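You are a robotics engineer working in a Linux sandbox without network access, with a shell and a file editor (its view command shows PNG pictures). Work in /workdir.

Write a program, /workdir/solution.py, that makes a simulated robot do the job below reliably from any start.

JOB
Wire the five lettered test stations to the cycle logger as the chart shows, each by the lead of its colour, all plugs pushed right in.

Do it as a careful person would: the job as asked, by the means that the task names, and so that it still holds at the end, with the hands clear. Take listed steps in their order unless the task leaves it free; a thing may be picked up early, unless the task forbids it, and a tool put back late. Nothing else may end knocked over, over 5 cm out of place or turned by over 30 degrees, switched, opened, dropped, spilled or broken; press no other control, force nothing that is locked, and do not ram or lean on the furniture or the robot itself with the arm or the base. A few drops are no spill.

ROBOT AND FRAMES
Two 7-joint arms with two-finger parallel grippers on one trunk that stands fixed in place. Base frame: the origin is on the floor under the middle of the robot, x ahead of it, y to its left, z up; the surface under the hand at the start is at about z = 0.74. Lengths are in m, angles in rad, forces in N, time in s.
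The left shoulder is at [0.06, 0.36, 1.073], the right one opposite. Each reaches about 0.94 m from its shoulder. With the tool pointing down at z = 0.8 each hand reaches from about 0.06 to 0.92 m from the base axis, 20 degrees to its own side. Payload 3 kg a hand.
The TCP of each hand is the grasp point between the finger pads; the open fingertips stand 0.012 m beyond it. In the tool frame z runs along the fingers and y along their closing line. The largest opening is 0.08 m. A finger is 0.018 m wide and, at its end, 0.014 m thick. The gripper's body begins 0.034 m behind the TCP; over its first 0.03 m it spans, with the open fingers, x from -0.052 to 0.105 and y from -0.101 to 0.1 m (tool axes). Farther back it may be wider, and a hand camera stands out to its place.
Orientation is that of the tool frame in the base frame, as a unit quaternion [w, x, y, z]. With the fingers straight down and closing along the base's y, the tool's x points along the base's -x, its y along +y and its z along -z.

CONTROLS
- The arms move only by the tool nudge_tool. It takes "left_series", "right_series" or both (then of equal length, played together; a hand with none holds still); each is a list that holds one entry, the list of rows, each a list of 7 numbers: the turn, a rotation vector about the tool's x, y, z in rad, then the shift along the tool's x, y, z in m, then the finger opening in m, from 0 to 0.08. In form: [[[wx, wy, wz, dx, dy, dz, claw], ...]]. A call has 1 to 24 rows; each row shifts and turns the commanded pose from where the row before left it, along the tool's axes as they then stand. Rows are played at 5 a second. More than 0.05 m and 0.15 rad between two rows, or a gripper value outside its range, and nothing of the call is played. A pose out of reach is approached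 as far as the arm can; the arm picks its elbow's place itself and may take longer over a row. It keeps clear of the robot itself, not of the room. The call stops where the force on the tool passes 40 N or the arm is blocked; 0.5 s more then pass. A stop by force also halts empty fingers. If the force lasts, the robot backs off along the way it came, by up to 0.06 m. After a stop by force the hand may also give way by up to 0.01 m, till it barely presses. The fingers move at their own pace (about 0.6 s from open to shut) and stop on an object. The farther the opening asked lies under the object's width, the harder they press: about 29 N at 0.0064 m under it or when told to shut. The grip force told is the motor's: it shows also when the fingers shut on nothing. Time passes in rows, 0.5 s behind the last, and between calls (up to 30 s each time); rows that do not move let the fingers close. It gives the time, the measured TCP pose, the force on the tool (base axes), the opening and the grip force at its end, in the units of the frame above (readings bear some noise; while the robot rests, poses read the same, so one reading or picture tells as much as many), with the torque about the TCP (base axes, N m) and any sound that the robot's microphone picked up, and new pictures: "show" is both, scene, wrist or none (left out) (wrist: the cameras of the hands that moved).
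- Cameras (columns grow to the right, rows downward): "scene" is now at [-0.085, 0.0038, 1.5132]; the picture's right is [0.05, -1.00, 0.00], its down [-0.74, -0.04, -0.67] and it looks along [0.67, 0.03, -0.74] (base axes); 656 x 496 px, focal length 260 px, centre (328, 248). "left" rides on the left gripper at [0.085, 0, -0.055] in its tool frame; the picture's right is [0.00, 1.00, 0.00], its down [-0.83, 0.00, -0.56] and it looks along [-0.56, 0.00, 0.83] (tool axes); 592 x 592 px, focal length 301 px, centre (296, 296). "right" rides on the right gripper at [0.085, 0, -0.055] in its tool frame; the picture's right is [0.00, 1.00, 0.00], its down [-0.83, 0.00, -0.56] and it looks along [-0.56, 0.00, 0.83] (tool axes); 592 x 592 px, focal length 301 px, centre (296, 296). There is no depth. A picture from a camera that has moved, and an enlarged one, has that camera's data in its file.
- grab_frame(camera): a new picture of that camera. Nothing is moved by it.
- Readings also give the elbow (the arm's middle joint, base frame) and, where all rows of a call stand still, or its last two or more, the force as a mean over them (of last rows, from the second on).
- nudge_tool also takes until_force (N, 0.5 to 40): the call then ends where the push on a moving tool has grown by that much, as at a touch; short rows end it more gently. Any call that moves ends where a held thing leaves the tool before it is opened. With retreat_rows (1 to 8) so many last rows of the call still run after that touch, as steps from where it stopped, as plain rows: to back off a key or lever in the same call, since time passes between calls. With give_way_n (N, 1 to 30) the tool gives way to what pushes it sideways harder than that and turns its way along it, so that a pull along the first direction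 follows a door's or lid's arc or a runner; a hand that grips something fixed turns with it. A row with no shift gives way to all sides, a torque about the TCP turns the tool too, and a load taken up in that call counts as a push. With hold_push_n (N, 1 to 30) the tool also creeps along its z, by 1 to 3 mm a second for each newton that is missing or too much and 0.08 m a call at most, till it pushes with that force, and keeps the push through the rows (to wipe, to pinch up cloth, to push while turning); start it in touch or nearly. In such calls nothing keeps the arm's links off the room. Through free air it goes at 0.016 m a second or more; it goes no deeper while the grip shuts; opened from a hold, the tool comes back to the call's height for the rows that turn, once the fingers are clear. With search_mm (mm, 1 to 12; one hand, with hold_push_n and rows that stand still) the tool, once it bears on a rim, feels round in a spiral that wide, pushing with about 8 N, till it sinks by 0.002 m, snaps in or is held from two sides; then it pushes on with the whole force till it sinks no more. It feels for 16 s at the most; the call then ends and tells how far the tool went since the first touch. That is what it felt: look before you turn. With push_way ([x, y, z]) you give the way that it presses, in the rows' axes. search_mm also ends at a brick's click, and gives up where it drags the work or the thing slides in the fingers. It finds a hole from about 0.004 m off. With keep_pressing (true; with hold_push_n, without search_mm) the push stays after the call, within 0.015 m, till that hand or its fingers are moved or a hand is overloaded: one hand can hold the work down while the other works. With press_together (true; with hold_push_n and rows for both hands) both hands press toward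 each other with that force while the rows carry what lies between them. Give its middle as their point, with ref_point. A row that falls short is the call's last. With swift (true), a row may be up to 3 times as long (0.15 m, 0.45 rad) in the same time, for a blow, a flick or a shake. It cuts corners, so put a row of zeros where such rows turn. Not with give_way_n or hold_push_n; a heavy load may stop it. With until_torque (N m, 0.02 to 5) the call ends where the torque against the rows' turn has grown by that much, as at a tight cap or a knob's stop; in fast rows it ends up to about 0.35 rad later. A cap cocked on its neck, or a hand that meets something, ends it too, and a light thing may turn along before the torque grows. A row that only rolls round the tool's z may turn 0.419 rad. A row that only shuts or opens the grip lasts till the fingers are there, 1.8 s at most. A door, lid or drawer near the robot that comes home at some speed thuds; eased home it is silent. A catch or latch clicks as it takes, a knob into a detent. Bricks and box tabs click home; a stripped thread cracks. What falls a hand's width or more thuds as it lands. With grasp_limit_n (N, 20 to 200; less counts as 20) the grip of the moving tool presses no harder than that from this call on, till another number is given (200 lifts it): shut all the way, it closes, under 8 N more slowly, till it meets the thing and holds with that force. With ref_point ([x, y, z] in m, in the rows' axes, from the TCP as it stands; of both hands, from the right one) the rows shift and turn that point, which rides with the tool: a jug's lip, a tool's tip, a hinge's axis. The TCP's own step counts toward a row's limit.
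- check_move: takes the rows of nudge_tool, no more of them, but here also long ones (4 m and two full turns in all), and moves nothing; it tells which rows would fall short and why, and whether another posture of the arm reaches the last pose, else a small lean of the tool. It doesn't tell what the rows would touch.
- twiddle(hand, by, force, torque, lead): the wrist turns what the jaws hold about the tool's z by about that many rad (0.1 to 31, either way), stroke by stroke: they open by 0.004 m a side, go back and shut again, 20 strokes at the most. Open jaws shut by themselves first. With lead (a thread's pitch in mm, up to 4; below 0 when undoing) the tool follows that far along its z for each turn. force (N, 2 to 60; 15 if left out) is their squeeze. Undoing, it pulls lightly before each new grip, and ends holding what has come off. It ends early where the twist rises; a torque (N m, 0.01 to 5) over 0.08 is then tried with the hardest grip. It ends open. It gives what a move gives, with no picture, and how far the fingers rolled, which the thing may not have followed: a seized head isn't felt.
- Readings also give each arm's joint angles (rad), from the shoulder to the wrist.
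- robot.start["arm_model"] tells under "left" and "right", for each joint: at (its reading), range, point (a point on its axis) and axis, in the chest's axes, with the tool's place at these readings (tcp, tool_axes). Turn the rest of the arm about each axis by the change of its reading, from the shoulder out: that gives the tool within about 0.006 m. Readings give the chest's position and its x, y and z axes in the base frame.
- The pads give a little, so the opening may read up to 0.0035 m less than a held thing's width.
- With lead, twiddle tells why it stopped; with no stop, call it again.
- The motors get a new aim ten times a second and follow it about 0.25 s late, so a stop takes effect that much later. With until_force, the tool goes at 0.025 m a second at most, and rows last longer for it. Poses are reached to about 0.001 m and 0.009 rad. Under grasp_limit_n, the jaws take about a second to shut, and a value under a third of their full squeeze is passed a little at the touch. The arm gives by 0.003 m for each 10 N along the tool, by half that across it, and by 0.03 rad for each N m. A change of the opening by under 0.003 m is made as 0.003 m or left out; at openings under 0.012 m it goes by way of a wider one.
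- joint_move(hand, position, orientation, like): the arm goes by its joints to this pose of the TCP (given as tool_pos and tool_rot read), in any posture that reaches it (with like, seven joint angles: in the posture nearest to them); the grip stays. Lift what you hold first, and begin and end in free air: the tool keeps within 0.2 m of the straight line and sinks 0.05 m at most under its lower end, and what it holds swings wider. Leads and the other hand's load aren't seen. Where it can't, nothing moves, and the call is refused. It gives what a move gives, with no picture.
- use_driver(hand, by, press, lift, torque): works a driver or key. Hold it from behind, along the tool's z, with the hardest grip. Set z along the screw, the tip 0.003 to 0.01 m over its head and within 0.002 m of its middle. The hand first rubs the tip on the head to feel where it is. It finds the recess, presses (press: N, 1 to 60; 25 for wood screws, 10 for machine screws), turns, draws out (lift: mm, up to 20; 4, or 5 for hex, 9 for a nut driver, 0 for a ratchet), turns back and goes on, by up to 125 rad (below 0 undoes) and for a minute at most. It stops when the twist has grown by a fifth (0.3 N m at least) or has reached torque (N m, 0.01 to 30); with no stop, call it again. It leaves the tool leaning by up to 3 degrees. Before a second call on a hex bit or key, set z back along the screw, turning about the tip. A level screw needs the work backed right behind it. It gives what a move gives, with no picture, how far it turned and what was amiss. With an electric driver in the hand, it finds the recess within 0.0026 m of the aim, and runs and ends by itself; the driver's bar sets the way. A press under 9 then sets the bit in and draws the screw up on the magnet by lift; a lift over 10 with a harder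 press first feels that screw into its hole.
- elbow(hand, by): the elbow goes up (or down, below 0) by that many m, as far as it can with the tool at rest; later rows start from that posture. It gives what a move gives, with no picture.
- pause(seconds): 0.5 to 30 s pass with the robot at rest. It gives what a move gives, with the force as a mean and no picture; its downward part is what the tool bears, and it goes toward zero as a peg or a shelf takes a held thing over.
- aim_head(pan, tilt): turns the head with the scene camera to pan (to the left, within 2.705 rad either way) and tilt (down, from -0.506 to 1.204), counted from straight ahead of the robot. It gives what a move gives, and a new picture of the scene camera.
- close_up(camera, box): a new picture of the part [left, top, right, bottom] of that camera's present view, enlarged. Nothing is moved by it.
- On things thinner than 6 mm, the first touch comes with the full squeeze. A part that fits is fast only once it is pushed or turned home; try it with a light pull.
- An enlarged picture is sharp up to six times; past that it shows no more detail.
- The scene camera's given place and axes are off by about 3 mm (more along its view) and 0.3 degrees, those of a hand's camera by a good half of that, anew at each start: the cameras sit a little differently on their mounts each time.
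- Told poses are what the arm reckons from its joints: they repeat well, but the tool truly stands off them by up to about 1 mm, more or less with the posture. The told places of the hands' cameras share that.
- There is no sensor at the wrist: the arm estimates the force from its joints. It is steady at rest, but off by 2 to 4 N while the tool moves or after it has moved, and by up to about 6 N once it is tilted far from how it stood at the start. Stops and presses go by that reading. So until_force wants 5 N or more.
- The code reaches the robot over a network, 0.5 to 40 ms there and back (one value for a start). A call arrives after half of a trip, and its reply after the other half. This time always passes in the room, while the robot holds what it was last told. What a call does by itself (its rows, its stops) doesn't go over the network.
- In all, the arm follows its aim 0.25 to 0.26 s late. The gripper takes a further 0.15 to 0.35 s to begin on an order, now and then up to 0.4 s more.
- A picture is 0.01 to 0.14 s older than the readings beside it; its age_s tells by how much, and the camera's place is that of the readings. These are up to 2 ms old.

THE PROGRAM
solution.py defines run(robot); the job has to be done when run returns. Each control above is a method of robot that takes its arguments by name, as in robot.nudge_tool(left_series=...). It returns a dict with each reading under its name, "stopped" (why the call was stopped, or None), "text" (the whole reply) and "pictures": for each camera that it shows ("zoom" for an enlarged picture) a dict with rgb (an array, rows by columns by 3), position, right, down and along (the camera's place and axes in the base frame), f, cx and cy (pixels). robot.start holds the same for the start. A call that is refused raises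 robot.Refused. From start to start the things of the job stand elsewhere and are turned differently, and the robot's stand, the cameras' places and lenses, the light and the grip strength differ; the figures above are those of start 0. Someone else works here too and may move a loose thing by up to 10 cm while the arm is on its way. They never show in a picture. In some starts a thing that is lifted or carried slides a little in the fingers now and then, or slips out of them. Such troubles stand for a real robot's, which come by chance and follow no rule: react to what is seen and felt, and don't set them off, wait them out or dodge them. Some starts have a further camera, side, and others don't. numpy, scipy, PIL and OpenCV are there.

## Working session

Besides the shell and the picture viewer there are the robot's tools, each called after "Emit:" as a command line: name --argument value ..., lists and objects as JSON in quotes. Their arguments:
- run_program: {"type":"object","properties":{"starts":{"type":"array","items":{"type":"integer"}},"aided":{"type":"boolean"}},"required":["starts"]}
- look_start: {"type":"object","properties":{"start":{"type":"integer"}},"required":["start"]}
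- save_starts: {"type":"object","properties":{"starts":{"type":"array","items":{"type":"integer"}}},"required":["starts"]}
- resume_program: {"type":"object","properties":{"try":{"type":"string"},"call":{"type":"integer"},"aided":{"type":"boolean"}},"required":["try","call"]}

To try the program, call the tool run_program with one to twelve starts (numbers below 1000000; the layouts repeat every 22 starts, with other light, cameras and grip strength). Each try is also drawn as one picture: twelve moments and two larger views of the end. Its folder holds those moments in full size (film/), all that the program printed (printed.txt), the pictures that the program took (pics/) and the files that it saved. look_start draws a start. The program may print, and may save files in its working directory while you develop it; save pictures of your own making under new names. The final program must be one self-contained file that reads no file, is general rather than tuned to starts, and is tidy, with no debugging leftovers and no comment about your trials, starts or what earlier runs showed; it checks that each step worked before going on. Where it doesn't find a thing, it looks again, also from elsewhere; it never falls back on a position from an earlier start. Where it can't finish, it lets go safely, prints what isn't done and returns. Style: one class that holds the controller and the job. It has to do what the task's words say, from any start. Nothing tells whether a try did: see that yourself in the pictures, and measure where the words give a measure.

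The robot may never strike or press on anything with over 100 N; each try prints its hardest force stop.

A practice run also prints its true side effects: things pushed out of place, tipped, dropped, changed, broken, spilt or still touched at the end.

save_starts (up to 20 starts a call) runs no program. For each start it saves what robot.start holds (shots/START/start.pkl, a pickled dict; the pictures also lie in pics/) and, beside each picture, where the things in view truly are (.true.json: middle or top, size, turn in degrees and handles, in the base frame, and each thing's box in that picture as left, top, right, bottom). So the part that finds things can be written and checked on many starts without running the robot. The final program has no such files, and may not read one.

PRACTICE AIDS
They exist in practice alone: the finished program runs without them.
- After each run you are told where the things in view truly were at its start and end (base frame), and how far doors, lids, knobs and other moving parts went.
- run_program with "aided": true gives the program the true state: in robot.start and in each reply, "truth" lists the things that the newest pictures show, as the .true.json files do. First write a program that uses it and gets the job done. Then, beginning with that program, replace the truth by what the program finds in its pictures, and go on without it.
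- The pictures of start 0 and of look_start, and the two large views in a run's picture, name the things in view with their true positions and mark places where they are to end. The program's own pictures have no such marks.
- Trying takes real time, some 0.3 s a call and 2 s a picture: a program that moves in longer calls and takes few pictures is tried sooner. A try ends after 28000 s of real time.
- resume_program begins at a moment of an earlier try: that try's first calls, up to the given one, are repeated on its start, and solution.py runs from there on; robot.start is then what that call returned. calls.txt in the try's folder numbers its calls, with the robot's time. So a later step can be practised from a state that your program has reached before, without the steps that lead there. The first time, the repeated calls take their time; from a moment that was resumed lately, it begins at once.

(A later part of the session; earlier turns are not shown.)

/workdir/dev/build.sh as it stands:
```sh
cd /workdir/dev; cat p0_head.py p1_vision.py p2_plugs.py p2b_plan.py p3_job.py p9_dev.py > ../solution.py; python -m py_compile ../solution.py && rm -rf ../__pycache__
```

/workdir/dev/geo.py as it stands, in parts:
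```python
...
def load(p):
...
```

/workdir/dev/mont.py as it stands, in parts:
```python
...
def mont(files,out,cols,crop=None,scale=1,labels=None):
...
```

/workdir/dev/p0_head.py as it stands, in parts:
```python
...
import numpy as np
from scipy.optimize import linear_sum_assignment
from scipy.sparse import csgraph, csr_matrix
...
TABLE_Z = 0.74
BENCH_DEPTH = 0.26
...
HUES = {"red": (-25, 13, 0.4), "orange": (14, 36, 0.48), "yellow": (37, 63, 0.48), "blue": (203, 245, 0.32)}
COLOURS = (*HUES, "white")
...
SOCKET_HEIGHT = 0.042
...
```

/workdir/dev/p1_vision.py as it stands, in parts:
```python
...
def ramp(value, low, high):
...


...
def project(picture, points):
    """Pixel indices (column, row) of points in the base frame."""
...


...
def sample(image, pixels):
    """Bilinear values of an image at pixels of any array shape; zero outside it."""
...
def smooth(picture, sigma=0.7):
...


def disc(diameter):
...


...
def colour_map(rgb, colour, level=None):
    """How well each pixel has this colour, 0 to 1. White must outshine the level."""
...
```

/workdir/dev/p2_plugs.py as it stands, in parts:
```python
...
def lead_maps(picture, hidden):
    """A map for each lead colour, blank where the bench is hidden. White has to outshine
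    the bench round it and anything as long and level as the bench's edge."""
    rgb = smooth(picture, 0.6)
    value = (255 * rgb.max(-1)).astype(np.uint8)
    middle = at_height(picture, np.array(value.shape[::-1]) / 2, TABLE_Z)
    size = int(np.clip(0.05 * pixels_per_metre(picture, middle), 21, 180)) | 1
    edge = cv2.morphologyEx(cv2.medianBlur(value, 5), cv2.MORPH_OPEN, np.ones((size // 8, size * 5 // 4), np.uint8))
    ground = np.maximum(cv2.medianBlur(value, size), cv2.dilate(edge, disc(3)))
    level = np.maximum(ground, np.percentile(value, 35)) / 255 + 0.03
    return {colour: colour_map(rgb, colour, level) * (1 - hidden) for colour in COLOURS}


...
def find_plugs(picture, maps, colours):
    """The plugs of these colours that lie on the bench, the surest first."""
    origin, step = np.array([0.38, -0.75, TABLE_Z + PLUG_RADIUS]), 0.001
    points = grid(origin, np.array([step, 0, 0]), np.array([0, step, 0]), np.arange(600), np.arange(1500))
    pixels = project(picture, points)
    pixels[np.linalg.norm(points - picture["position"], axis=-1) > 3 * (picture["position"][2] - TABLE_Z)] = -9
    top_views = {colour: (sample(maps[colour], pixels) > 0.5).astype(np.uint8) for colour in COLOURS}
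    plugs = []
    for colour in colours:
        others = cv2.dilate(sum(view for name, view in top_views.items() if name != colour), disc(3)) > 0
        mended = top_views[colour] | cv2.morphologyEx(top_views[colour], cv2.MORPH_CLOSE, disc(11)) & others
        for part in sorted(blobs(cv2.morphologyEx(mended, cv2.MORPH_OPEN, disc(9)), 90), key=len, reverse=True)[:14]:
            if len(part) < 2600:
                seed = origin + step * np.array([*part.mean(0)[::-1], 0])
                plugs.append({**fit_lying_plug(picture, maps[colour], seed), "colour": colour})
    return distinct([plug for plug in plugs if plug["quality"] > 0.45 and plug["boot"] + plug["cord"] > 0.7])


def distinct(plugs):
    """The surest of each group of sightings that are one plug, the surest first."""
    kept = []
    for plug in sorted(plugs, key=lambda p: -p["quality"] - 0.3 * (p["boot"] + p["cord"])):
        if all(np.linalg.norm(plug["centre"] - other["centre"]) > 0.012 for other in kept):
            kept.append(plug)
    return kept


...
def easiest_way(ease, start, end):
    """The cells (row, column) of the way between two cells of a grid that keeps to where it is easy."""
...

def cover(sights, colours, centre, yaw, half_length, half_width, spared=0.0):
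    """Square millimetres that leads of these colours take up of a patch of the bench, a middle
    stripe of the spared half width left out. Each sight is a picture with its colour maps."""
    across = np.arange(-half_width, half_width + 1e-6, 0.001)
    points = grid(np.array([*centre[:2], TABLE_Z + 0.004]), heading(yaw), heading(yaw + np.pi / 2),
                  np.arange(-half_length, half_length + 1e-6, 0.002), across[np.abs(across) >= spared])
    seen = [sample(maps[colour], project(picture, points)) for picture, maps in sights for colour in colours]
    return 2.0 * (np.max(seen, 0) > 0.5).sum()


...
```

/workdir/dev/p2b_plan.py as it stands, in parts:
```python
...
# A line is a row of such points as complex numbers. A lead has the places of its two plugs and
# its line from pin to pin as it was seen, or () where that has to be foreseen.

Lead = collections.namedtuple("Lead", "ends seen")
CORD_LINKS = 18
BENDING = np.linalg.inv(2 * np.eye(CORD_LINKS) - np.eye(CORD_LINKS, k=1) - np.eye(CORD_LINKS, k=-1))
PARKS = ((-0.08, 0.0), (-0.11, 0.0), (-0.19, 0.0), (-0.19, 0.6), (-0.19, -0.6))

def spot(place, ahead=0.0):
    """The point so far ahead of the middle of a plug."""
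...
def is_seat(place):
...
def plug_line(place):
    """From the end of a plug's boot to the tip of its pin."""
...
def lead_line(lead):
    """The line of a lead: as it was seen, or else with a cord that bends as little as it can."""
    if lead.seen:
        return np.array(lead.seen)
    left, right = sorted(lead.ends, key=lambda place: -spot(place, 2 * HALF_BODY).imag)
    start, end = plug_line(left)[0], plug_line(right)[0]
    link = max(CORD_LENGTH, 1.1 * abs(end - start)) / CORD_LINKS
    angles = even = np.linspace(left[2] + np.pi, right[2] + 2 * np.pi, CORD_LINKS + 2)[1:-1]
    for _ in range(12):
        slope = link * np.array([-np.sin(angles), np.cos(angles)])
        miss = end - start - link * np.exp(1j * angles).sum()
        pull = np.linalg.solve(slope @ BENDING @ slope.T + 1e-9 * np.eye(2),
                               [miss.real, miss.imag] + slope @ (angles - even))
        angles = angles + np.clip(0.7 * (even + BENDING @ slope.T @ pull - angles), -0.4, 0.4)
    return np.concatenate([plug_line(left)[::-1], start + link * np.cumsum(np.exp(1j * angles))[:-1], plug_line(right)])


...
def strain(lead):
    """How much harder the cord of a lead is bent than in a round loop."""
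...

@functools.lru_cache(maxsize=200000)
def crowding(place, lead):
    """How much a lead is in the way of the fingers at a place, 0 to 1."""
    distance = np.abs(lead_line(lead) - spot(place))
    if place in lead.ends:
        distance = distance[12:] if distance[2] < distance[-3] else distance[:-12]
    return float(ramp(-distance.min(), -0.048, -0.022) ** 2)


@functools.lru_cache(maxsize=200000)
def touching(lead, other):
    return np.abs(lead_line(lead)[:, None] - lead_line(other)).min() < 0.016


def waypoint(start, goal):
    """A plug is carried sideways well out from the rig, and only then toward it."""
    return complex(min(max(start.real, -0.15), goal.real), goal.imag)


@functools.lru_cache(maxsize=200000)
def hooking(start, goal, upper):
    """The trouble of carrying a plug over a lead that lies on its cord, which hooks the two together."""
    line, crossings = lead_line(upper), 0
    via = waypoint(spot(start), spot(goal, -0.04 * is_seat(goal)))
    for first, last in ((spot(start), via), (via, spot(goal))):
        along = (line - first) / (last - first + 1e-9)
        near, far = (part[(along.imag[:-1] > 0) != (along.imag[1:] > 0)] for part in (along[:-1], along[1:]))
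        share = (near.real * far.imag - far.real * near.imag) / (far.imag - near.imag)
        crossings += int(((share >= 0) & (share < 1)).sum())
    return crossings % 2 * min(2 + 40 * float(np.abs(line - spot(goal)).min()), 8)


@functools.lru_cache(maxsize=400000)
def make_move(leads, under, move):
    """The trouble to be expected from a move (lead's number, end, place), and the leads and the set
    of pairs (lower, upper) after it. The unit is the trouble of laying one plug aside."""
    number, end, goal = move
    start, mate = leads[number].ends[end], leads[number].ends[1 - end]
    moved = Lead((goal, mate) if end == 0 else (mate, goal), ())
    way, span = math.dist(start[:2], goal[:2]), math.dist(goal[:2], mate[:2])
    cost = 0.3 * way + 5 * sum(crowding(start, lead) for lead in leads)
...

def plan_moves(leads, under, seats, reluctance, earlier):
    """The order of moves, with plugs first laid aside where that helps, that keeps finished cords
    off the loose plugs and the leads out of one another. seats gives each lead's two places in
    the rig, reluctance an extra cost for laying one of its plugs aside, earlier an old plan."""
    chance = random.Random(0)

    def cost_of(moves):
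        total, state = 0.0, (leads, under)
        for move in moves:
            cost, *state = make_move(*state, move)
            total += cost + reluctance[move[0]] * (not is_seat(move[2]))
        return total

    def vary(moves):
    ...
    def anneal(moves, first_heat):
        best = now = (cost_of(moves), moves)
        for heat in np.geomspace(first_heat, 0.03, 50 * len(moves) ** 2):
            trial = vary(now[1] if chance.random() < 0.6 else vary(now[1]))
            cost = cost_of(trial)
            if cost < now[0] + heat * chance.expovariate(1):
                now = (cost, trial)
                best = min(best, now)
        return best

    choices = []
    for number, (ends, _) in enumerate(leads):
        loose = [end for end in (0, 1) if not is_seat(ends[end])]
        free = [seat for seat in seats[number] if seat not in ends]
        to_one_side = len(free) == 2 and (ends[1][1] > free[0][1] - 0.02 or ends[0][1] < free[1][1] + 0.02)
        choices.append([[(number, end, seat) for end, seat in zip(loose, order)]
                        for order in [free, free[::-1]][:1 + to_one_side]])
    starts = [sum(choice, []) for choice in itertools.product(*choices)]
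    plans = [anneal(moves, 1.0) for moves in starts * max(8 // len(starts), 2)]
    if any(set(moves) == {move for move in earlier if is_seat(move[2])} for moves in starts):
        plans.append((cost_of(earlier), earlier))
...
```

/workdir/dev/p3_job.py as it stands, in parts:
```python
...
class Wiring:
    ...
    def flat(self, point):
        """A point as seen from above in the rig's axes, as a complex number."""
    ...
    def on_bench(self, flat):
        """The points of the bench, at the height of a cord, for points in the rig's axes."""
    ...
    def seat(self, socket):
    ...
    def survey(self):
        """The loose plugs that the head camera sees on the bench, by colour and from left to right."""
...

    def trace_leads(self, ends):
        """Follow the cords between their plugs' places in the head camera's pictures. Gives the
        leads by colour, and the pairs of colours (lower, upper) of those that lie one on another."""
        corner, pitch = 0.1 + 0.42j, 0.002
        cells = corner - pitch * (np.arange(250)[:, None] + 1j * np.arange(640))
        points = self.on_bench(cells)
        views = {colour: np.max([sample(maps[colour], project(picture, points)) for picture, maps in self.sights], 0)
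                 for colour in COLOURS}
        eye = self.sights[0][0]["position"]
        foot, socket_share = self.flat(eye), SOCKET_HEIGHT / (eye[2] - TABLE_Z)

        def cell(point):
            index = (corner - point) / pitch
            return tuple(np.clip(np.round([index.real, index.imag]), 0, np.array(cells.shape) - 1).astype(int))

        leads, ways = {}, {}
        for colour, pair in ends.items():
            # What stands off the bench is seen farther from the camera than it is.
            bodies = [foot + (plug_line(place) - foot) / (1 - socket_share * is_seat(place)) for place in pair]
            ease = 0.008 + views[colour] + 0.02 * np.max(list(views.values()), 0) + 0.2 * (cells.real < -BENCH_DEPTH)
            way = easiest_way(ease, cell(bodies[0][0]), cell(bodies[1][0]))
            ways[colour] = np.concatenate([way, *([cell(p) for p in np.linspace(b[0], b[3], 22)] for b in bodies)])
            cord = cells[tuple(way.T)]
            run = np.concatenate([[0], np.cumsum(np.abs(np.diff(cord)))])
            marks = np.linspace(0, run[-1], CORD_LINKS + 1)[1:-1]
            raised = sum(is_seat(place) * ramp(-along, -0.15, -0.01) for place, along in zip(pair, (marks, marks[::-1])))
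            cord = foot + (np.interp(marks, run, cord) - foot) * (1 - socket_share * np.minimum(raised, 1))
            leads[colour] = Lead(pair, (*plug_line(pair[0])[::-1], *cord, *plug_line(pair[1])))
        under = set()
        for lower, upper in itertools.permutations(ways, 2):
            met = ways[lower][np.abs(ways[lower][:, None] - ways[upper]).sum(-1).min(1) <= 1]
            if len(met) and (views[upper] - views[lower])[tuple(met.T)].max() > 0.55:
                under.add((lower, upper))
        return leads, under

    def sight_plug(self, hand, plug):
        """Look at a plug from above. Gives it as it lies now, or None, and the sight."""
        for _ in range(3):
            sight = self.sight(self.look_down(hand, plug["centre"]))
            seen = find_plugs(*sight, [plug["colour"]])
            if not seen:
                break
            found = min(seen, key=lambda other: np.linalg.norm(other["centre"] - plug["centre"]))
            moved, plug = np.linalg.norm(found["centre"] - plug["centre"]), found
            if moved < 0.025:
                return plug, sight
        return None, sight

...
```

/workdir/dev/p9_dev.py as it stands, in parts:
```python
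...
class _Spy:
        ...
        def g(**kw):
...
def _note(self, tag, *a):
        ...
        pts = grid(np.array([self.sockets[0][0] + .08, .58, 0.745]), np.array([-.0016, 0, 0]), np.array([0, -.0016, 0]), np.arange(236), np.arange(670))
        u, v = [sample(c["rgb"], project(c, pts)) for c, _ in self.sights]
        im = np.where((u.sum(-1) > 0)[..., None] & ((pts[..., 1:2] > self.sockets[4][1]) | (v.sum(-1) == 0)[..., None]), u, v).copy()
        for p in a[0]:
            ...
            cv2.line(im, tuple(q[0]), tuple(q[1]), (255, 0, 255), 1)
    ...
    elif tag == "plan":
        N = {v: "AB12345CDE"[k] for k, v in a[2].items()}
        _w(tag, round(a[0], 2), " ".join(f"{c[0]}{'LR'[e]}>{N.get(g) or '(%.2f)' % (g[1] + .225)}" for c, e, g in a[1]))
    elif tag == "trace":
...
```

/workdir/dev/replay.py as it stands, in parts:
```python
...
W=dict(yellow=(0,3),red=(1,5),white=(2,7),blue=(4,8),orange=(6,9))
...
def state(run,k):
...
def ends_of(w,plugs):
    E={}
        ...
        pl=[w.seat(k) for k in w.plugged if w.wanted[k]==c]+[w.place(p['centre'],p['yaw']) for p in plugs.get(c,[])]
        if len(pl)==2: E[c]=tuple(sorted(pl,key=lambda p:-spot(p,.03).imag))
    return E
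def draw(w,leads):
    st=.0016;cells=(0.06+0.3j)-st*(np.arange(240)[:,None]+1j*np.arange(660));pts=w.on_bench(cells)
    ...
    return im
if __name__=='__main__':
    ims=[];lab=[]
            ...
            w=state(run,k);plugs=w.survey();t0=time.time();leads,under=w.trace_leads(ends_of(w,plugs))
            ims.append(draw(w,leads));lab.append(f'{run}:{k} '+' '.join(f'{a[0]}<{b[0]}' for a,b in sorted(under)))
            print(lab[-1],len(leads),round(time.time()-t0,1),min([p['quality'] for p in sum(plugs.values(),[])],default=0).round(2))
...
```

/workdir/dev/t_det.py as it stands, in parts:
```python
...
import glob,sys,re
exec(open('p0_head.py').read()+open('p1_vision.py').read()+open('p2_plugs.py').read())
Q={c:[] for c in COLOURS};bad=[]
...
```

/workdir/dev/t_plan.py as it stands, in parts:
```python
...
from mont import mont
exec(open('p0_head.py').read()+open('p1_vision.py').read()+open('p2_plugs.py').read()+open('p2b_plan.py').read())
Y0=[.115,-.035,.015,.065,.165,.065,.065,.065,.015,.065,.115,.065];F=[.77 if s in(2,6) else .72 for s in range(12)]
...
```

View /workdir/dev/m1.png

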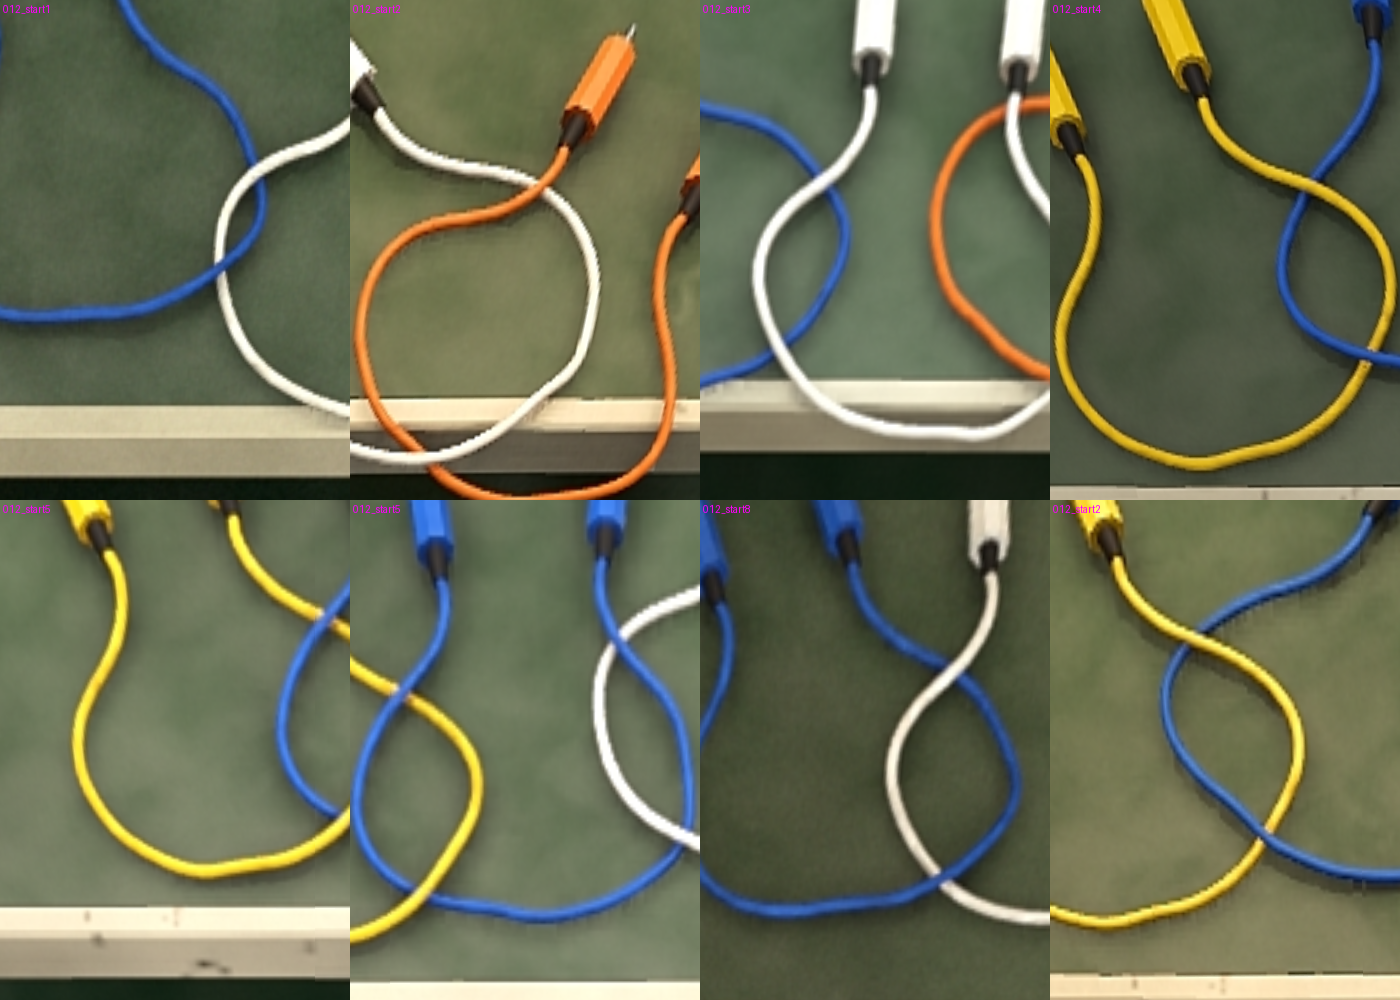

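```bash
cd /workdir/dev; cat > t_x.py <<'E'
from replay import *
ims=[];lab=[]
for run in ('012_start2','012_start8'):
    w=state(run,0);P=w.survey()
    print([(round(p['centre'][1],3),round(p['quality'],2)) for p in P['yellow']])
    c,m=w.sights[0]
    u,v=project(c,P['yellow'][0]['centre']).astype(int);sl=np.s_[v-35:v+45,u-55:u+55]
    hsv=cv2.cvtColor(smooth(c,.6),cv2.COLOR_RGB2HSV)
    ims+=[c['rgb'][sl],np.dstack([m['orange'][sl],m['yellow'][sl],m['white'][sl]]).__mul__(255).astype(np.uint8)]
    print(hsv[v,u-12:u+13].round(2).T)
mont(ims,'m1.png',2,scale=4)
E
python t_x.py
```

```text
[(np.float64(0.121), np.float64(0.49)), (np.float64(0.099), np.float64(0.46))]
[[68.   64.86 57.55 48.93 46.65 48.2  49.72 49.32 49.61 51.78 56.09 56.23 56.15 56.48 56.09 52.68 51.4  52.2  51.47 53.37 57.65 60.04 61.57 65.17 67.07]
 [ 0.33  0.34  0.41  0.67  0.83  0.75  0.76  0.8   0.8   0.74  0.62  0.59  0.58  0.59  0.63  0.72  0.71  0.64  0.72  0.55  0.38  0.33  0.33  0.33  0.34]
 [ 0.43  0.42  0.41  0.4   0.55  0.85  0.98  0.99  0.98  0.97  0.99  1.    1.    1.    0.99  0.96  0.97  0.88  0.55  0.45  0.45  0.45  0.46  0.47  0.47]]
[(np.float64(0.179), np.float64(0.5)), (np.float64(0.122), np.float64(0.5))]
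[[68.12 66.88 67.67 67.51 62.47 53.23 46.3  44.05 44.46 45.35 46.06 46.48 47.1  47.24 47.4  47.24 46.82 46.68 46.3  45.48 44.49 43.89 45.69 53.34 63.03]
 [ 0.34  0.34  0.33  0.32  0.34  0.48  0.73  0.81  0.82  0.92  0.94  0.9   0.9   0.9   0.9   0.93  0.97  0.98  0.95  0.9   0.86  0.81  0.75  0.49  0.35]
 [ 0.28  0.27  0.27  0.26  0.26  0.26  0.31  0.52  0.77  0.83  0.88  0.94  0.96  0.96  0.96  0.93  0.89  0.89  0.89  0.87  0.73  0.51  0.3   0.23  0.23]]
```

View /workdir/dev/m1.png

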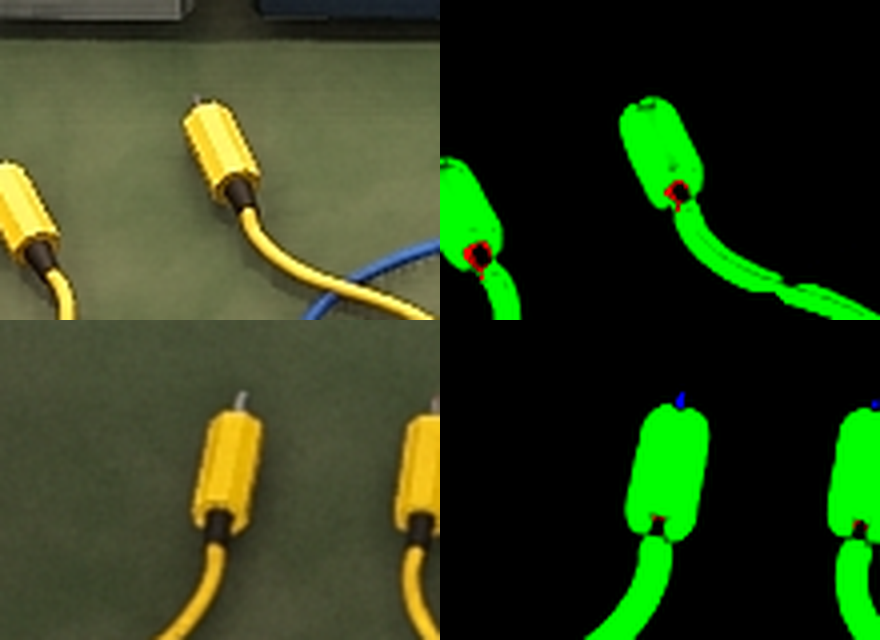

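```bash
cd /workdir/dev; python - <<'E'
s=open('p2_plugs.py').read()
s=s.replace('''    return {colour: colour_map(rgb, colour, level) * (1 - hidden) for colour in COLOURS}
''','''    maps = {colour: colour_map(rgb, colour, level) * (1 - hidden) for colour in COLOURS}
    for colour in HUES:
        strength = np.ptp(rgb, axis=-1) * maps[colour]
        maps[colour] *= ramp(strength / (cv2.dilate(strength, disc(7)) + 1e-3), 0.3, 0.6)
    return maps
''')
s=s.replace('''> 0.012 for other in kept):''','''> (0.025 if plug["colour"] == other["colour"] and
               abs(np.sin(plug["yaw"] - other["yaw"])) < -1 else 0.012) for other in kept):''') if 0 else s
s=s.replace('plug["quality"] > 0.45','plug["quality"] > 0.4')
s=s.replace('''def cover(sights,''','''def crossings(first, second):
    """Where two lines of complex numbers cross, as pairs of indices in the order of the first."""
    step, other_step, apart = np.diff(first)[:, None], np.diff(second), second[:-1] - first[:-1, None]
    area = (step.conj() * other_step).imag + 1e-15
    shares = np.array([(apart.conj() * other_step).imag, (apart.conj() * step).imag]) / area
    return np.argwhere(((shares >= 0) & (shares < 1)).all(0))


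def cover(sights,''')
open('p2_plugs.py','w').write(s)

s=open('p3_job.py').read()
a=s.index('    def trace_leads(');b=s.index('    def sight_plug(')
s=s[:a]+'''    def trace_leads(self, ends):
        """Follow the cords between their plugs' places in the head camera's pictures.
        Gives the leads and the ties between them, both by the colours' numbers."""
        corner, pitch = 0.1 + 0.42j, 0.002
        cells = corner - pitch * (np.arange(250)[:, None] + 1j * np.arange(640))
        eye = self.sights[0][0]["position"]
        foot, socket_share = self.flat(eye), SOCKET_HEIGHT / (eye[2] - TABLE_Z)

        def match(colour, points):
            return np.max([sample(maps[colour], project(picture, self.on_bench(points))) for picture, maps in self.sights], 0)

        def cell(point):
            index = (corner - point) / pitch
            return tuple(np.clip(np.round([index.real, index.imag]), 0, np.array(cells.shape) - 1).astype(int))

        views = {colour: cv2.GaussianBlur(match(colour, cells), (0, 0), 0.7) for colour in COLOURS}
        leads, lines, shown = {}, {}, {}
        for number, pair in ends.items():
            # What stands off the bench is seen farther from the camera than it is.
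            bodies = [foot + (plug_line(place) - foot) / (1 - socket_share * is_seat(place)) for place in pair]
            ease = 0.008 + views[COLOURS[number]] + 0.02 * np.max(list(views.values()), 0) + 0.1 * (cells.real < -BENCH_DEPTH)
            cord = gaussian_filter1d(cells[tuple(easiest_way(ease, cell(bodies[0][0]), cell(bodies[1][0])).T)], 1.5)
            first, last = (np.linspace(body[0], body[3], 0 if is_seat(place) else 22) for body, place in zip(bodies, pair))
            lines[number] = np.concatenate([first[::-1], cord, last])
            shown[number] = minimum_filter1d(match(COLOURS[number], lines[number]), 5)
            run = np.concatenate([[0], np.cumsum(np.abs(np.diff(cord)))])
            marks = np.linspace(0, run[-1], CORD_LINKS + 1)[1:-1]
            raised = sum(is_seat(place) * ramp(-along, -0.15, -0.01) for place, along in zip(pair, (marks, marks[::-1])))
            cord = foot + (np.interp(marks, run, cord) - foot) * (1 - socket_share * np.minimum(raised, 1))
            leads[number] = Lead(pair, (*plug_line(pair[0])[::-1], *cord, *plug_line(pair[1])))
        ties = set()
        for lower, upper in itertools.permutations(lines, 2):
            below = [shown[lower][k] < shown[upper][j] for k, j in crossings(lines[lower], lines[upper])]
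            if any(below):
                ties.add(Tie(lower, upper, (below.index(True), below[::-1].index(True))))
        return leads, frozenset(ties)

'''+s[b:]
open('p3_job.py','w').write(s)
s=open('p0_head.py').read()
s=s.replace("from scipy.optimize","from scipy.ndimage import gaussian_filter1d, minimum_filter1d\nfrom scipy.optimize")
open('p0_head.py','w').write(s)

s=open('p2b_plan.py').read()
s=s.replace('''its line from pin to pin as it was seen, or () where that has to be foreseen.

Lead = collections.namedtuple("Lead", "ends seen")
''','''its line from pin to pin as it was seen, or () where that has to be foreseen. A tie says that one
# lead passes under another, and how often it passes over it first, from each of its ends.

Lead = collections.namedtuple("Lead", "ends seen")
Tie = collections.namedtuple("Tie", "lower upper overs")
''')
s=s.replace("(-0.11, 0.0), (-0.19, 0.0)","(-0.11, 0.0), (-0.15, 0.0), (-0.19, 0.0)")
a=s.index('@functools.lru_cache(maxsize=200000)\ndef touching');b=s.index('def plan_moves(')
s=s[:a]+'''@functools.lru_cache(maxsize=200000)
def distance(lead, other):
    return float(np.abs(lead_line(lead)[:, None] - lead_line(other)).min())


@functools.lru_cache(maxsize=200000)
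def encloses(lead, place):
    """Whether a place lies inside the bow that a lead makes with the rig."""
    line = lead_line(lead)
    line = np.concatenate([[line[0] + 1], line, [line[-1] + 1]]) - spot(place)
    return int(abs(np.angle(line * np.roll(line, 1).conj()).sum()) > np.pi)


def hooks(tie, end, start, goal, upper):
    """Whether the lower lead is wound round the upper, once its plug at this end has been carried to the goal."""
    return (tie.overs[end] + encloses(upper, start) + encloses(upper, goal)) % 2


def retie(leads, ties, move, moved):
    """The ties of a lead after a move of one of its plugs, and the trouble that they make in it."""
    number, end, goal = move
    start, cost = leads[number].ends[end], 0.0
    after = {tie for tie in ties if number not in tie[:2]}
    by_pair = {tie[:2]: tie for tie in ties}
    for other, lead in enumerate(leads):
        if other == number or lead is None:
            continue
        tie, counter, gap = by_pair.get((number, other)), by_pair.get((other, number)), distance(moved, lead) - 0.016
        if tie is None:
            after |= {Tie(other, number, (0, 0))} if gap < 0 else set()
            continue
        hooked = hooks(tie, end, start, goal, lead)
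        overs = (hooked, tie.overs[1]) if end == 0 else (tie.overs[0], hooked)
        cost += 0.15 + sum(not is_seat(place) for place in lead.ends) * (0.15 + 2 * math.dist(start[:2], goal[:2]))
        if hooked and not tie.overs[end]:
            cost += min(1.5 + 40 * float(np.abs(lead_line(lead) - spot(goal)).min()), 7)
            far = int(abs(lead.ends[1][1] - goal[1]) > abs(lead.ends[0][1] - goal[1]))
            counter = counter or Tie(other, number, (1 - far, far))
        if counter and (any(overs) or not any(tie.overs)):
            cost += 0.6 + 30 * max(gap, 0)
            after |= {tie._replace(overs=overs), counter}
        elif gap < 0:
            after.add(tie._replace(overs=overs))
    return frozenset(after), cost


@functools.lru_cache(maxsize=400000)
def make_move(leads, ties, move):
    """The trouble to be expected from a move (lead's number, end, place), and the leads and ties
    after it. The unit is the trouble of laying one plug aside."""
    number, end, goal = move
    start, mate = leads[number].ends[end], leads[number].ends[1 - end]
    moved = Lead((goal, mate) if end == 0 else (mate, goal), ())
    ties, cost = retie(leads, ties, move, moved)
    cost += 0.3 * math.dist(start[:2], goal[:2])
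    # A plug that is taken past its mate throws a curl into the cord; one taken far off drags the mate.
    curled, span = (start[1] > mate[1]) != (goal[1] > mate[1]), math.dist(goal[:2], mate[:2])
    if is_seat(goal) and is_seat(mate):
        cost += 1.2 * curled
    else:
        cost += 8 * curled + 60 * max(span - 0.27, 0) + (not is_seat(mate)) * 120 * max(span - 0.12, 0) ** 2
        cost += 0.5 * strain(moved)
    for lead in filter(None, leads):
        seats = [place for place in lead.ends if is_seat(place)]
        cost += 5 * crowding(start, lead)
        cost += sum(seat[0] - start[0] < 0.042 and abs(seat[1] - start[1]) < 0.12 for seat in seats)
        if len(seats) == 2 and seats[0][1] < seats[1][1]:
            low, high = seats[0][1] - 0.02, seats[1][1] + 0.02
            cost += 3 * (low < start[1] < high) + (low < goal[1] < high)
    leads = (*leads[:number], moved, *leads[number + 1:])
    if not is_seat(goal):
        cost += 1 + 5 * sum(crowding(goal, lead) for lead in filter(None, leads))
    return cost, leads, ties


'''+s[b:]
s=s.replace("def plan_moves(leads, under,","def plan_moves(leads, ties,").replace("0.0, (leads, under)","0.0, (leads, ties)")
s=s.replace('''    for number, (ends, _) in enumerate(leads):
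''','''    for number, ends in [(number, lead.ends) for number, lead in enumerate(leads) if lead]:
''')
s=s.replace("    distance = np.abs(lead_line(lead) - spot(place))\n    if place in lead.ends:\n        distance = distance[12:] if distance[2] < distance[-3] else distance[:-12]\n    return float(ramp(-distance.min()","    gaps = np.abs(lead_line(lead) - spot(place))\n    if place in lead.ends:\n        gaps = gaps[12:] if gaps[2] < gaps[-3] else gaps[:-12]\n    return float(ramp(-gaps.min()")
open('p2b_plan.py','w').write(s)
s=open('replay.py').read()
s=s.replace("E[c]=tuple","E[COLOURS.index(c)]=tuple").replace("' '.join(f'{a[0]}<{b[0]}' for a,b in sorted(under))","say_ties(under)")
s=s.replace("def draw(","""def say_ties(T): return ' '.join(f'{COLOURS[a][0]}<{COLOURS[b][0]}{o[0]}{o[1]}' for a,b,o in sorted(T))
def draw(""")
open('replay.py','w').write(s)
E
python replay.py 012_start1:0 012_start2:0 012_start3:0 012_start4:0 012_start5:0 012_start6:0 012_start7:0 012_start8:0 012_start9:0 012_start10:0 014_start11:0 011_start0:0 014_start{1,3,4,6,8,9,10}:0
```

```text
012_start1:0 b<w10 w<b10 5 0.3 0.78
012_start2:0 o<w10 y<b01 b<y01 w<o10 5 0.3 0.66
012_start3:0 o<w01 b<w00 w<o02 5 0.3 0.7
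012_start4:0 y<b01 b<y01 5 0.3 0.7
012_start5:0 y<b10 b<y10 b<w01 w<b01 5 0.3 0.69
012_start6:0 o<w00 5 0.3 0.79
012_start7:0  5 0.3 0.72
012_start8:0 b<w10 w<b10 5 0.3 0.75
012_start9:0 b<w00 5 0.3 0.53
012_start10:0 w<b00 5 0.3 0.74
014_start11:0 o<w00 5 0.3 0.78
011_start0:0  5 0.3 0.75
014_start1:0 b<w10 w<b10 5 0.3 0.78
014_start3:0 o<w01 b<w00 w<o02 5 0.3 0.73
014_start4:0 y<b01 b<y01 5 0.3 0.68
014_start6:0 o<w00 5 0.3 0.79
014_start8:0 b<w10 w<b10 5 0.3 0.76
014_start9:0 b<w00 5 0.3 0.53
014_start10:0 w<b00 5 0.3 0.76
```

```bash
cd /workdir/dev; cat > t_x.py <<'E'
from replay import *
import replay
w=state('014_start3',0);P=w.survey()
old=replay.crossings
def cr(a,b):
    r=old(a,b)
    if len(r): print([(k,j,np.round(a[k],3)) for k,j in r],len(a),len(b))
    return r
replay.crossings=cr
print(say_ties(w.trace_leads(ends_of(w,P))[1]))
E
python t_x.py
```

```text
[(np.int64(50), np.int64(192), np.complex128(-0.144-0.456j)), (np.int64(112), np.int64(138), np.complex128(-0.251-0.476j))] 211 216
[(np.int64(115), np.int64(72), np.complex128(-0.239-0.362j)), (np.int64(148), np.int64(38), np.complex128(-0.174-0.38j))] 211 216
[(np.int64(138), np.int64(112), np.complex128(-0.252-0.476j)), (np.int64(192), np.int64(49), np.complex128(-0.145-0.456j)), (np.int64(192), np.int64(50), np.complex128(-0.145-0.456j))] 216 211
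[(np.int64(38), np.int64(148), np.complex128(-0.172-0.38j)), (np.int64(72), np.int64(115), np.complex128(-0.238-0.363j))] 216 211
o<w01 b<w00 w<o02
```

```bash
cd /workdir/dev; python - <<'E'
s=open('p2_plugs.py').read()
s=s.replace("second[:-1] - first[:-1, None]\n","second[:-1] - first[:-1, None] + 1e-6 * np.exp(1j)\n")
open('p2_plugs.py','w').write(s)
E
cat > t_plan.py <<'E'
from replay import *
import pickle,os
RUNS={s:f'012_start{s}' for s in range(12)};RUNS[0]='011_start0';RUNS[11]='014_start11'
def layout(s):
    f=f'/tmp/lay{s}.pkl'
    if not os.path.exists(f):
        w=state(RUNS[s],0);L,T=w.trace_leads(ends_of(w,w.survey()))
        pickle.dump(([tuple(L[k]) for k in range(5)],[tuple(t) for t in T],[w.seat(k) for k in range(10)]),open(f,'wb'))
    L,T,S=pickle.load(open(f,'rb'))
    return tuple(Lead(*l) for l in L),frozenset(Tie(*t) for t in T),S
def say(moves,S,leads,ties):
    out=[]
    for m in moves:
        c,leads,ties=make_move(leads,ties,m);n,e,g=m
        out.append(f"{COLOURS[n][0]}{'LR'[e]}>"+('AB12345CDE'[S.index(g)] if g in S else '(%.2f,%.2f,%d)'%(-g[0],g[1]+.225,np.degrees(g[2])))+(f':{c:.1f}' if c>.25 else '')+('*' if any(any(t.overs) for t in ties) else ''))
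    return ' '.join(out)
if __name__=='__main__':
    for s in map(int,sys.argv[1:]):
        leads,ties,S=layout(s);t0=time.time()
        cost,moves=plan_moves(leads,ties,[[S[k] for k in W[c]] for c in COLOURS],[0]*5,[])
        print(s,say_ties(ties),'|',round(cost,2),say(moves,S,leads,ties),f'{time.time()-t0:.0f}s',flush=True)
E
rm -f /tmp/lay*.pkl; python t_plan.py 0 1 2 3 4 5 > /tmp/a.txt & python t_plan.py 6 7 8 9 10 11 > /tmp/b.txt; wait; cat /tmp/a.txt /tmp/b.txt
python - <<'E'
from t_plan import *
leads,ties,S=layout(1)
for l in leads: print(round(strain(Lead(l.ends,())),2),end=' ')
for dy in (.04,.08,.12,.16,.2): print(dy,[round(strain(Lead((S[4],(x,S[4][1]-dy,a)),())),1) for x,a in PARKS])
E
```

```text
0  | 6.75 oL>(0.11,-0.26,0):1.0 oR>E yL>A wR>C bL>3 wL>(0.19,-0.06,0):1.0 bR>D:0.9 yR>2 wL>1:0.8 rR>B:1.5 oL>5 rL>4:1.3 9s
1 b<w10 w<b10 | 10.83 bR>(0.08,-0.10,0):2.3* yL>A* oL>(0.15,-0.30,0):1.4* wL>(0.19,-0.06,-34):2.6 bL>3 yR>2 oR>E rR>B:1.0 wR>C:1.4 bR>D wL>1:0.7 rL>4:1.3 oL>5 18s
2 o<w10 y<b01 b<y01 w<o10 | 14.43 oL>(0.19,-0.24,0):2.9* bL>3:1.2* yR>2:1.2* yL>A:1.1* wL>(0.19,-0.07,0):1.1* rR>B:1.0* wR>C:0.6* oR>E:0.5* bR>D:1.5* wL>1:1.9* oL>5* rL>4:1.3* 16s
3 o<w01 b<w00 w<o01 | 12.58 yR>2* yL>A* rR>B:0.5* wL>C:1.5* oR>(0.11,-0.38,0):2.3* wR>(0.19,-0.32,34):1.9 bL>3 oL>E bR>D rL>4:2.3 oR>5:1.3 wR>1:2.6 17s
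4 y<b01 b<y01 | 15.61 oL>E* wL>(0.11,-0.12,0):1.0* rR>(0.08,0.29,0):1.0* yL>A:1.7* wR>C* bR>(0.19,-0.01,-34):2.3* bL>3:1.4* yR>2:1.1* rR>B:1.2* wL>1* bR>D:2.9* rL>4:1.3* oR>5:1.3* 39s
5 y<b10 b<y10 b<w01 w<b01 | 16.1 oL>(0.11,-0.28,0):1.8* wL>C:1.2* bL>(0.19,0.02,-34):3.5* yR>2* yL>A* rR>(0.11,0.15,0):2.4* bL>3:1.3* wR>(0.19,-0.21,-34):2.2* oR>E* rL>B* bR>D:0.6 rR>4:0.5 wR>1:1.3 oL>5:1.1 18s
6 o<w00 | 7.55 yL>A bR>(0.19,-0.10,34):1.8 wR>C bL>3:0.8 yR>2 rR>B:2.6 wL>1 oR>E bR>D:0.4 rL>4:1.3 oL>5:0.4 9s
7  | 7.48 rR>(0.08,0.29,0):1.0 bL>3 yR>2 wL>(0.19,-0.15,0):1.0 oL>(0.15,-0.30,0):1.1 wR>C:0.4 yL>A bR>D wL>1:1.3 rR>B:1.0 rL>4:1.3 oR>E oL>5 18s
8 b<w10 w<b10 | 10.37 rR>B:1.8* oL>E* yR>2* wL>(0.15,-0.13,0):2.8 bR>(0.19,-0.10,34):1.3 wR>C yL>A wL>1 bR>D:0.9 bL>3 rL>4:1.5 oR>5:1.3 18s
9 b<w00 | 6.81 oL>(0.11,-0.28,0):1.9 oR>E bR>D:2.1 wR>C yR>2 yL>A rR>(0.11,0.12,0):1.5 wL>1:0.6 bL>3 rL>B oL>5 rR>4 7s
10 w<b00 | 8.84 oL>(0.15,-0.28,0):1.0 bR>(0.19,-0.04,34):1.1 bL>3:0.4 yR>2 yL>(0.11,0.08,0):1.0 rR>B:0.3 wL>(0.08,-0.07,0):1.0 wR>C yL>A oR>E wL>1 bR>D:2.1 rL>4:1.5 oL>5 19s
11 o<w00 | 8.91 bR>(0.19,-0.10,34):1.3 bL>3:0.8 yR>2 yL>A rR>B:2.3 wL>(0.11,-0.13,0):1.2 wR>C oL>E wL>1 bR>D:0.4 rL>4:1.3 oR>5:1.3 18s
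0.0 0.0 0.0 0.0 0.0 0.04 [0.0, 0.0, 0.0, 0.0, 0.0, 0.0]
0.08 [0.0, 0.0, 0.0, 0.0, 0.0, 0.0]
0.12 [0.0, 0.0, 0.0, 0.0, 0.0, 0.0]
0.16 [0.0, 0.0, 0.0, 0.0, 0.0, 0.0]
0.2 [0.0, 0.0, 0.0, 0.0, 0.0, 0.0]
```

```bash
cd /workdir/dev; for s in 4 8; do cat ../runs/014_start$s/printed.txt | head -3 | cut -c1-300; done; python - <<'E'
import glob,re
from mont import mont
fs=[];lab=[]
for s,n in((4,12),(8,12)):
    T=sorted(glob.glob(f'/workdir/runs/014_start{s}/top_*.jpg'))[1:n+1]
    M=open(f'/workdir/runs/014_start{s}/printed.txt').read().split()
    fs+=T;lab+=[f'{s}: after {m}' for m in M[:len(T)]]
mont(fs,'m1.png',3,crop=(70,30,600,236),scale=0.9,labels=lab)
E
```

```text
bp b3 wp wC oE oE w1 bD! bD bD o5 yA rt! rt! rt! rt rt! rt rt yt! yt! y2 rp rt! y2 real 1423 cpu 95
oE ot wp wC bD y2 yA rB rt w1 b3 o5 r4 real 1061 cpu 55
```

View /workdir/dev/m1.png

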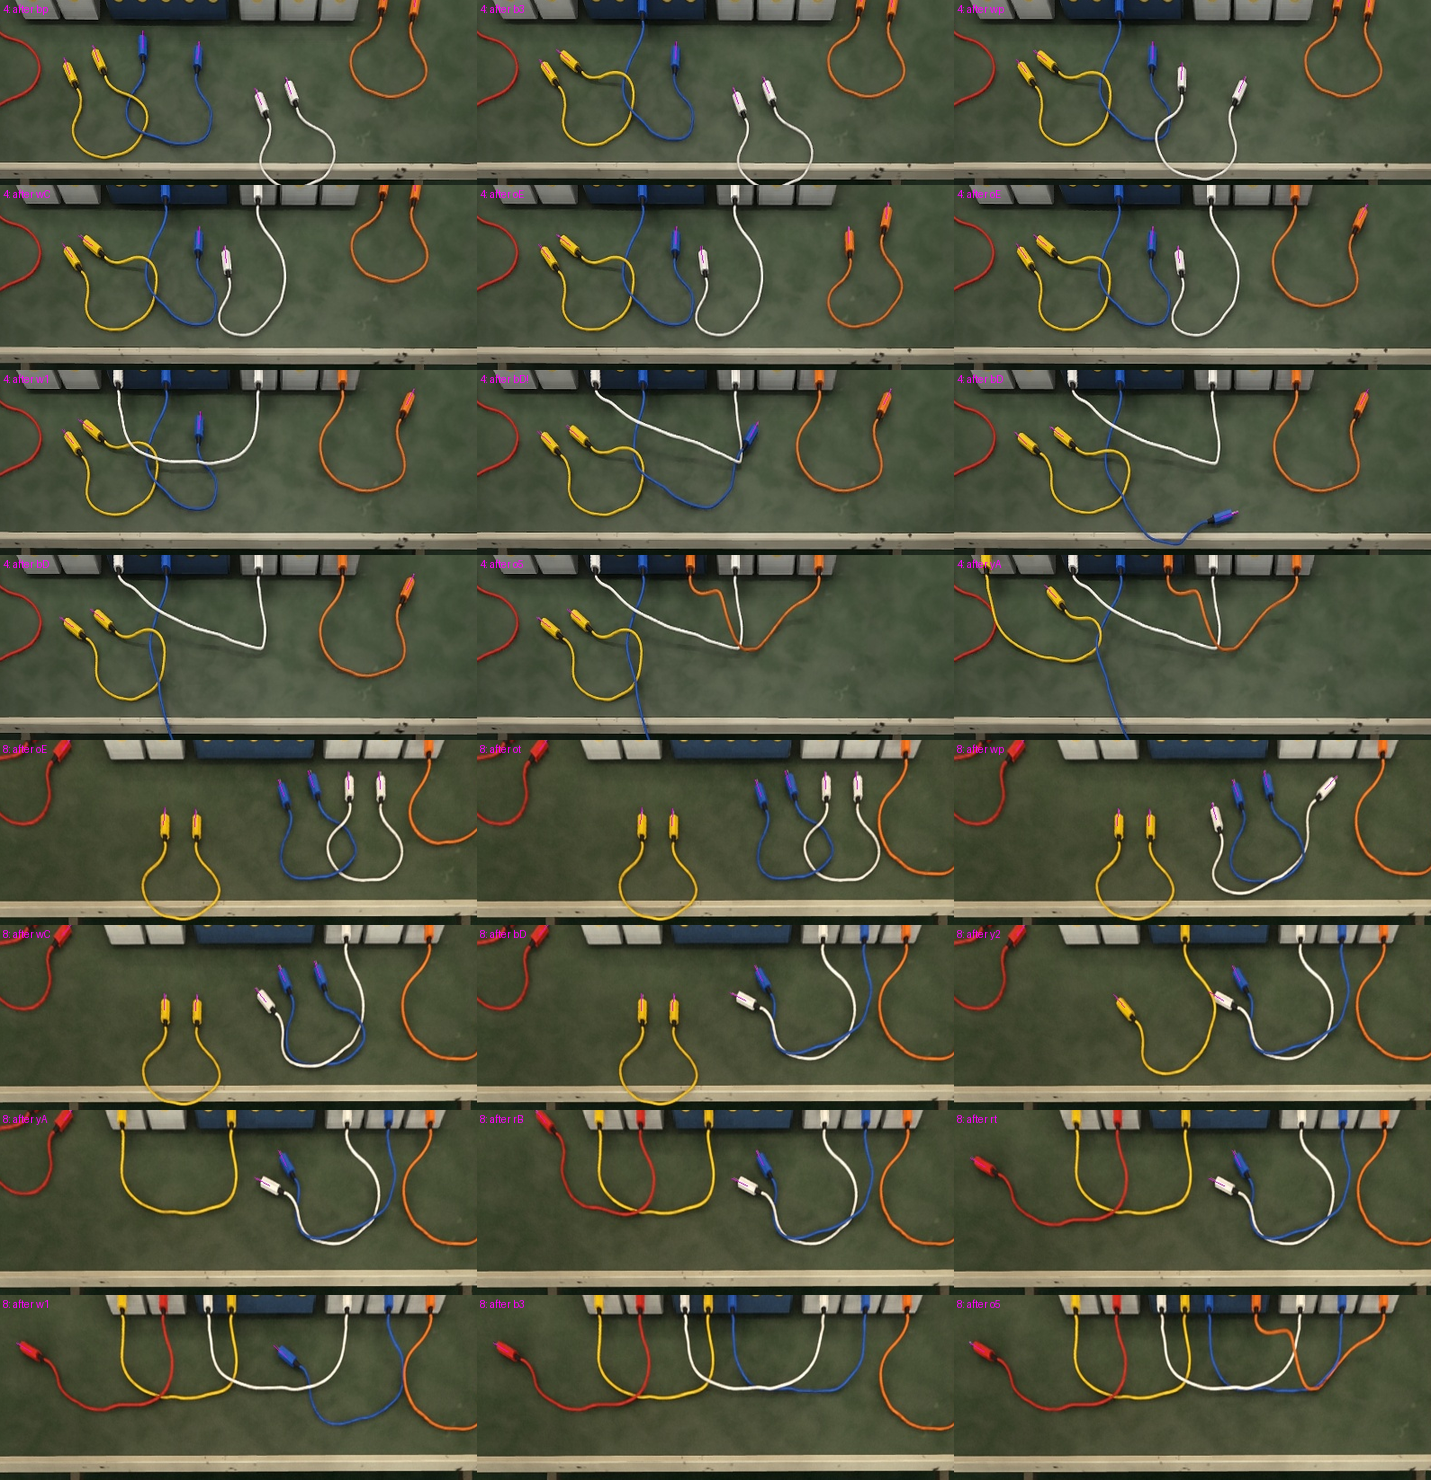

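```bash
cd /workdir/dev; python - <<'E'
s=open('p2b_plan.py').read()
s=s.replace("return np.array(lead.seen)","return np.frombuffer(lead.seen, complex)")
s=s.replace("(mate, goal), ())","(mate, goal), None)")
s=s.replace("its line from pin to pin as it was seen, or () where that has to be foreseen.","the bytes of its line from pin to pin as it was seen, if it was.")
s=s.replace('''    def cost_of(moves):
        total, state = 0.0, (leads, ties)
        for move in moves:
            cost, *state = make_move(*state, move)
            total += cost + reluctance[move[0]] * (not is_seat(move[2]))
        return total
''','''    def cost_of(moves, limit=math.inf):
        total, state = 0.0, (leads, ties)
        for move in moves:
            cost, *state = make_move(*state, move)
            total += cost + reluctance[move[0]] * (not is_seat(move[2]))
            if total > limit:
                break
        return total
''')
s=s.replace('''            cost = cost_of(trial)
            if cost < now[0] + heat * chance.expovariate(1):
''','''            limit = now[0] + heat * chance.expovariate(1)
            cost = cost_of(trial, limit)
            if cost < limit:
''')
open('p2b_plan.py','w').write(s)
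s=open('p3_job.py').read()
s=s.replace("Lead(pair, (*plug_line(pair[0])[::-1], *cord, *plug_line(pair[1])))","Lead(pair, np.concatenate([plug_line(pair[0])[::-1], cord, plug_line(pair[1])]).tobytes())")
open('p3_job.py','w').write(s)
E
rm -f /tmp/lay*.pkl; python - <<'E'
from t_plan import *
leads,ties,S=layout(4)
def en(l):
    k=np.diff(lead_line(l));return round(float((np.angle(k[1:]*k[:-1].conj())**2).sum()),2)
print([(en(l),en(Lead(l.ends,None))) for l in leads])
for dy in (.02,.04,.08,.12,.16,.2): print(dy,[en(Lead((S[4],(x,S[4][1]-dy,a)),None)) for x,a in PARKS],[en(Lead(((-.08,0,0),(x,-dy,a)),None)) for x,a in PARKS])
import cProfile
cProfile.run('plan_moves(leads,ties,[[S[k] for k in W[c]] for c in COLOURS],[0]*5,[])','/tmp/pr')
import pstats;pstats.Stats('/tmp/pr').sort_stats('tottime').print_stats(10)
E
```

```text
[(2.26, 1.38), (2.33, 1.37), (2.41, 1.39), (2.38, 1.38), (2.29, 1.36)]
0.02 [1.61, 1.52, 1.42, 1.36, 1.63, 1.25] [1.72, 1.69, 1.59, 1.48, 1.51, 1.6]
0.04 [1.44, 1.38, 1.29, 1.25, 1.53, 1.15] [1.53, 1.51, 1.43, 1.34, 1.38, 1.47]
0.08 [1.15, 1.11, 1.07, 1.06, 1.37, 0.95] [1.19, 1.18, 1.14, 1.09, 1.18, 1.2]
0.12 [0.9, 0.89, 0.88, 0.9, 1.29, 0.75] [0.92, 0.92, 0.9, 0.88, 1.05, 0.95]
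0.16 [0.71, 0.71, 0.74, 0.8, 1.3, 0.59] [0.72, 0.71, 0.71, 0.72, 0.99, 0.72]
0.2 [0.59, 0.61, 0.67, 0.79, 1.45, 0.46] [0.58, 0.58, 0.59, 0.63, 1.03, 0.53]
Tue Dec 29 23:15:07 2026    /tmp/pr

         51905507 function calls (51874743 primitive calls) in 39.815 seconds

   Ordered by: internal time
   List reduced from 128 to 10 due to restriction <10>

   ncalls  tottime  percall  cumtime  percall filename:lineno(function)
   573794    6.990    0.000   20.191    0.000 <string>:82(retie)
   573794    6.015    0.000   32.318    0.000 <string>:110(make_move)
   188085    2.959    0.000   35.432    0.000 <string>:145(cost_of)
   263021    2.787    0.000    3.995    0.000 <string>:154(vary)
    11186    2.144    0.000    5.263    0.000 <string>:30(lead_line)
  3321269    1.741    0.000    4.303    0.000 {built-in method builtins.sum}
   309221    1.340    0.000    7.095    0.000 <string>:64(distance)
   291706    1.005    0.000    1.050    0.000 <string>:1(<lambda>)
  1166178    0.795    0.000    1.828    0.000 <string>:135(<genexpr>)
```

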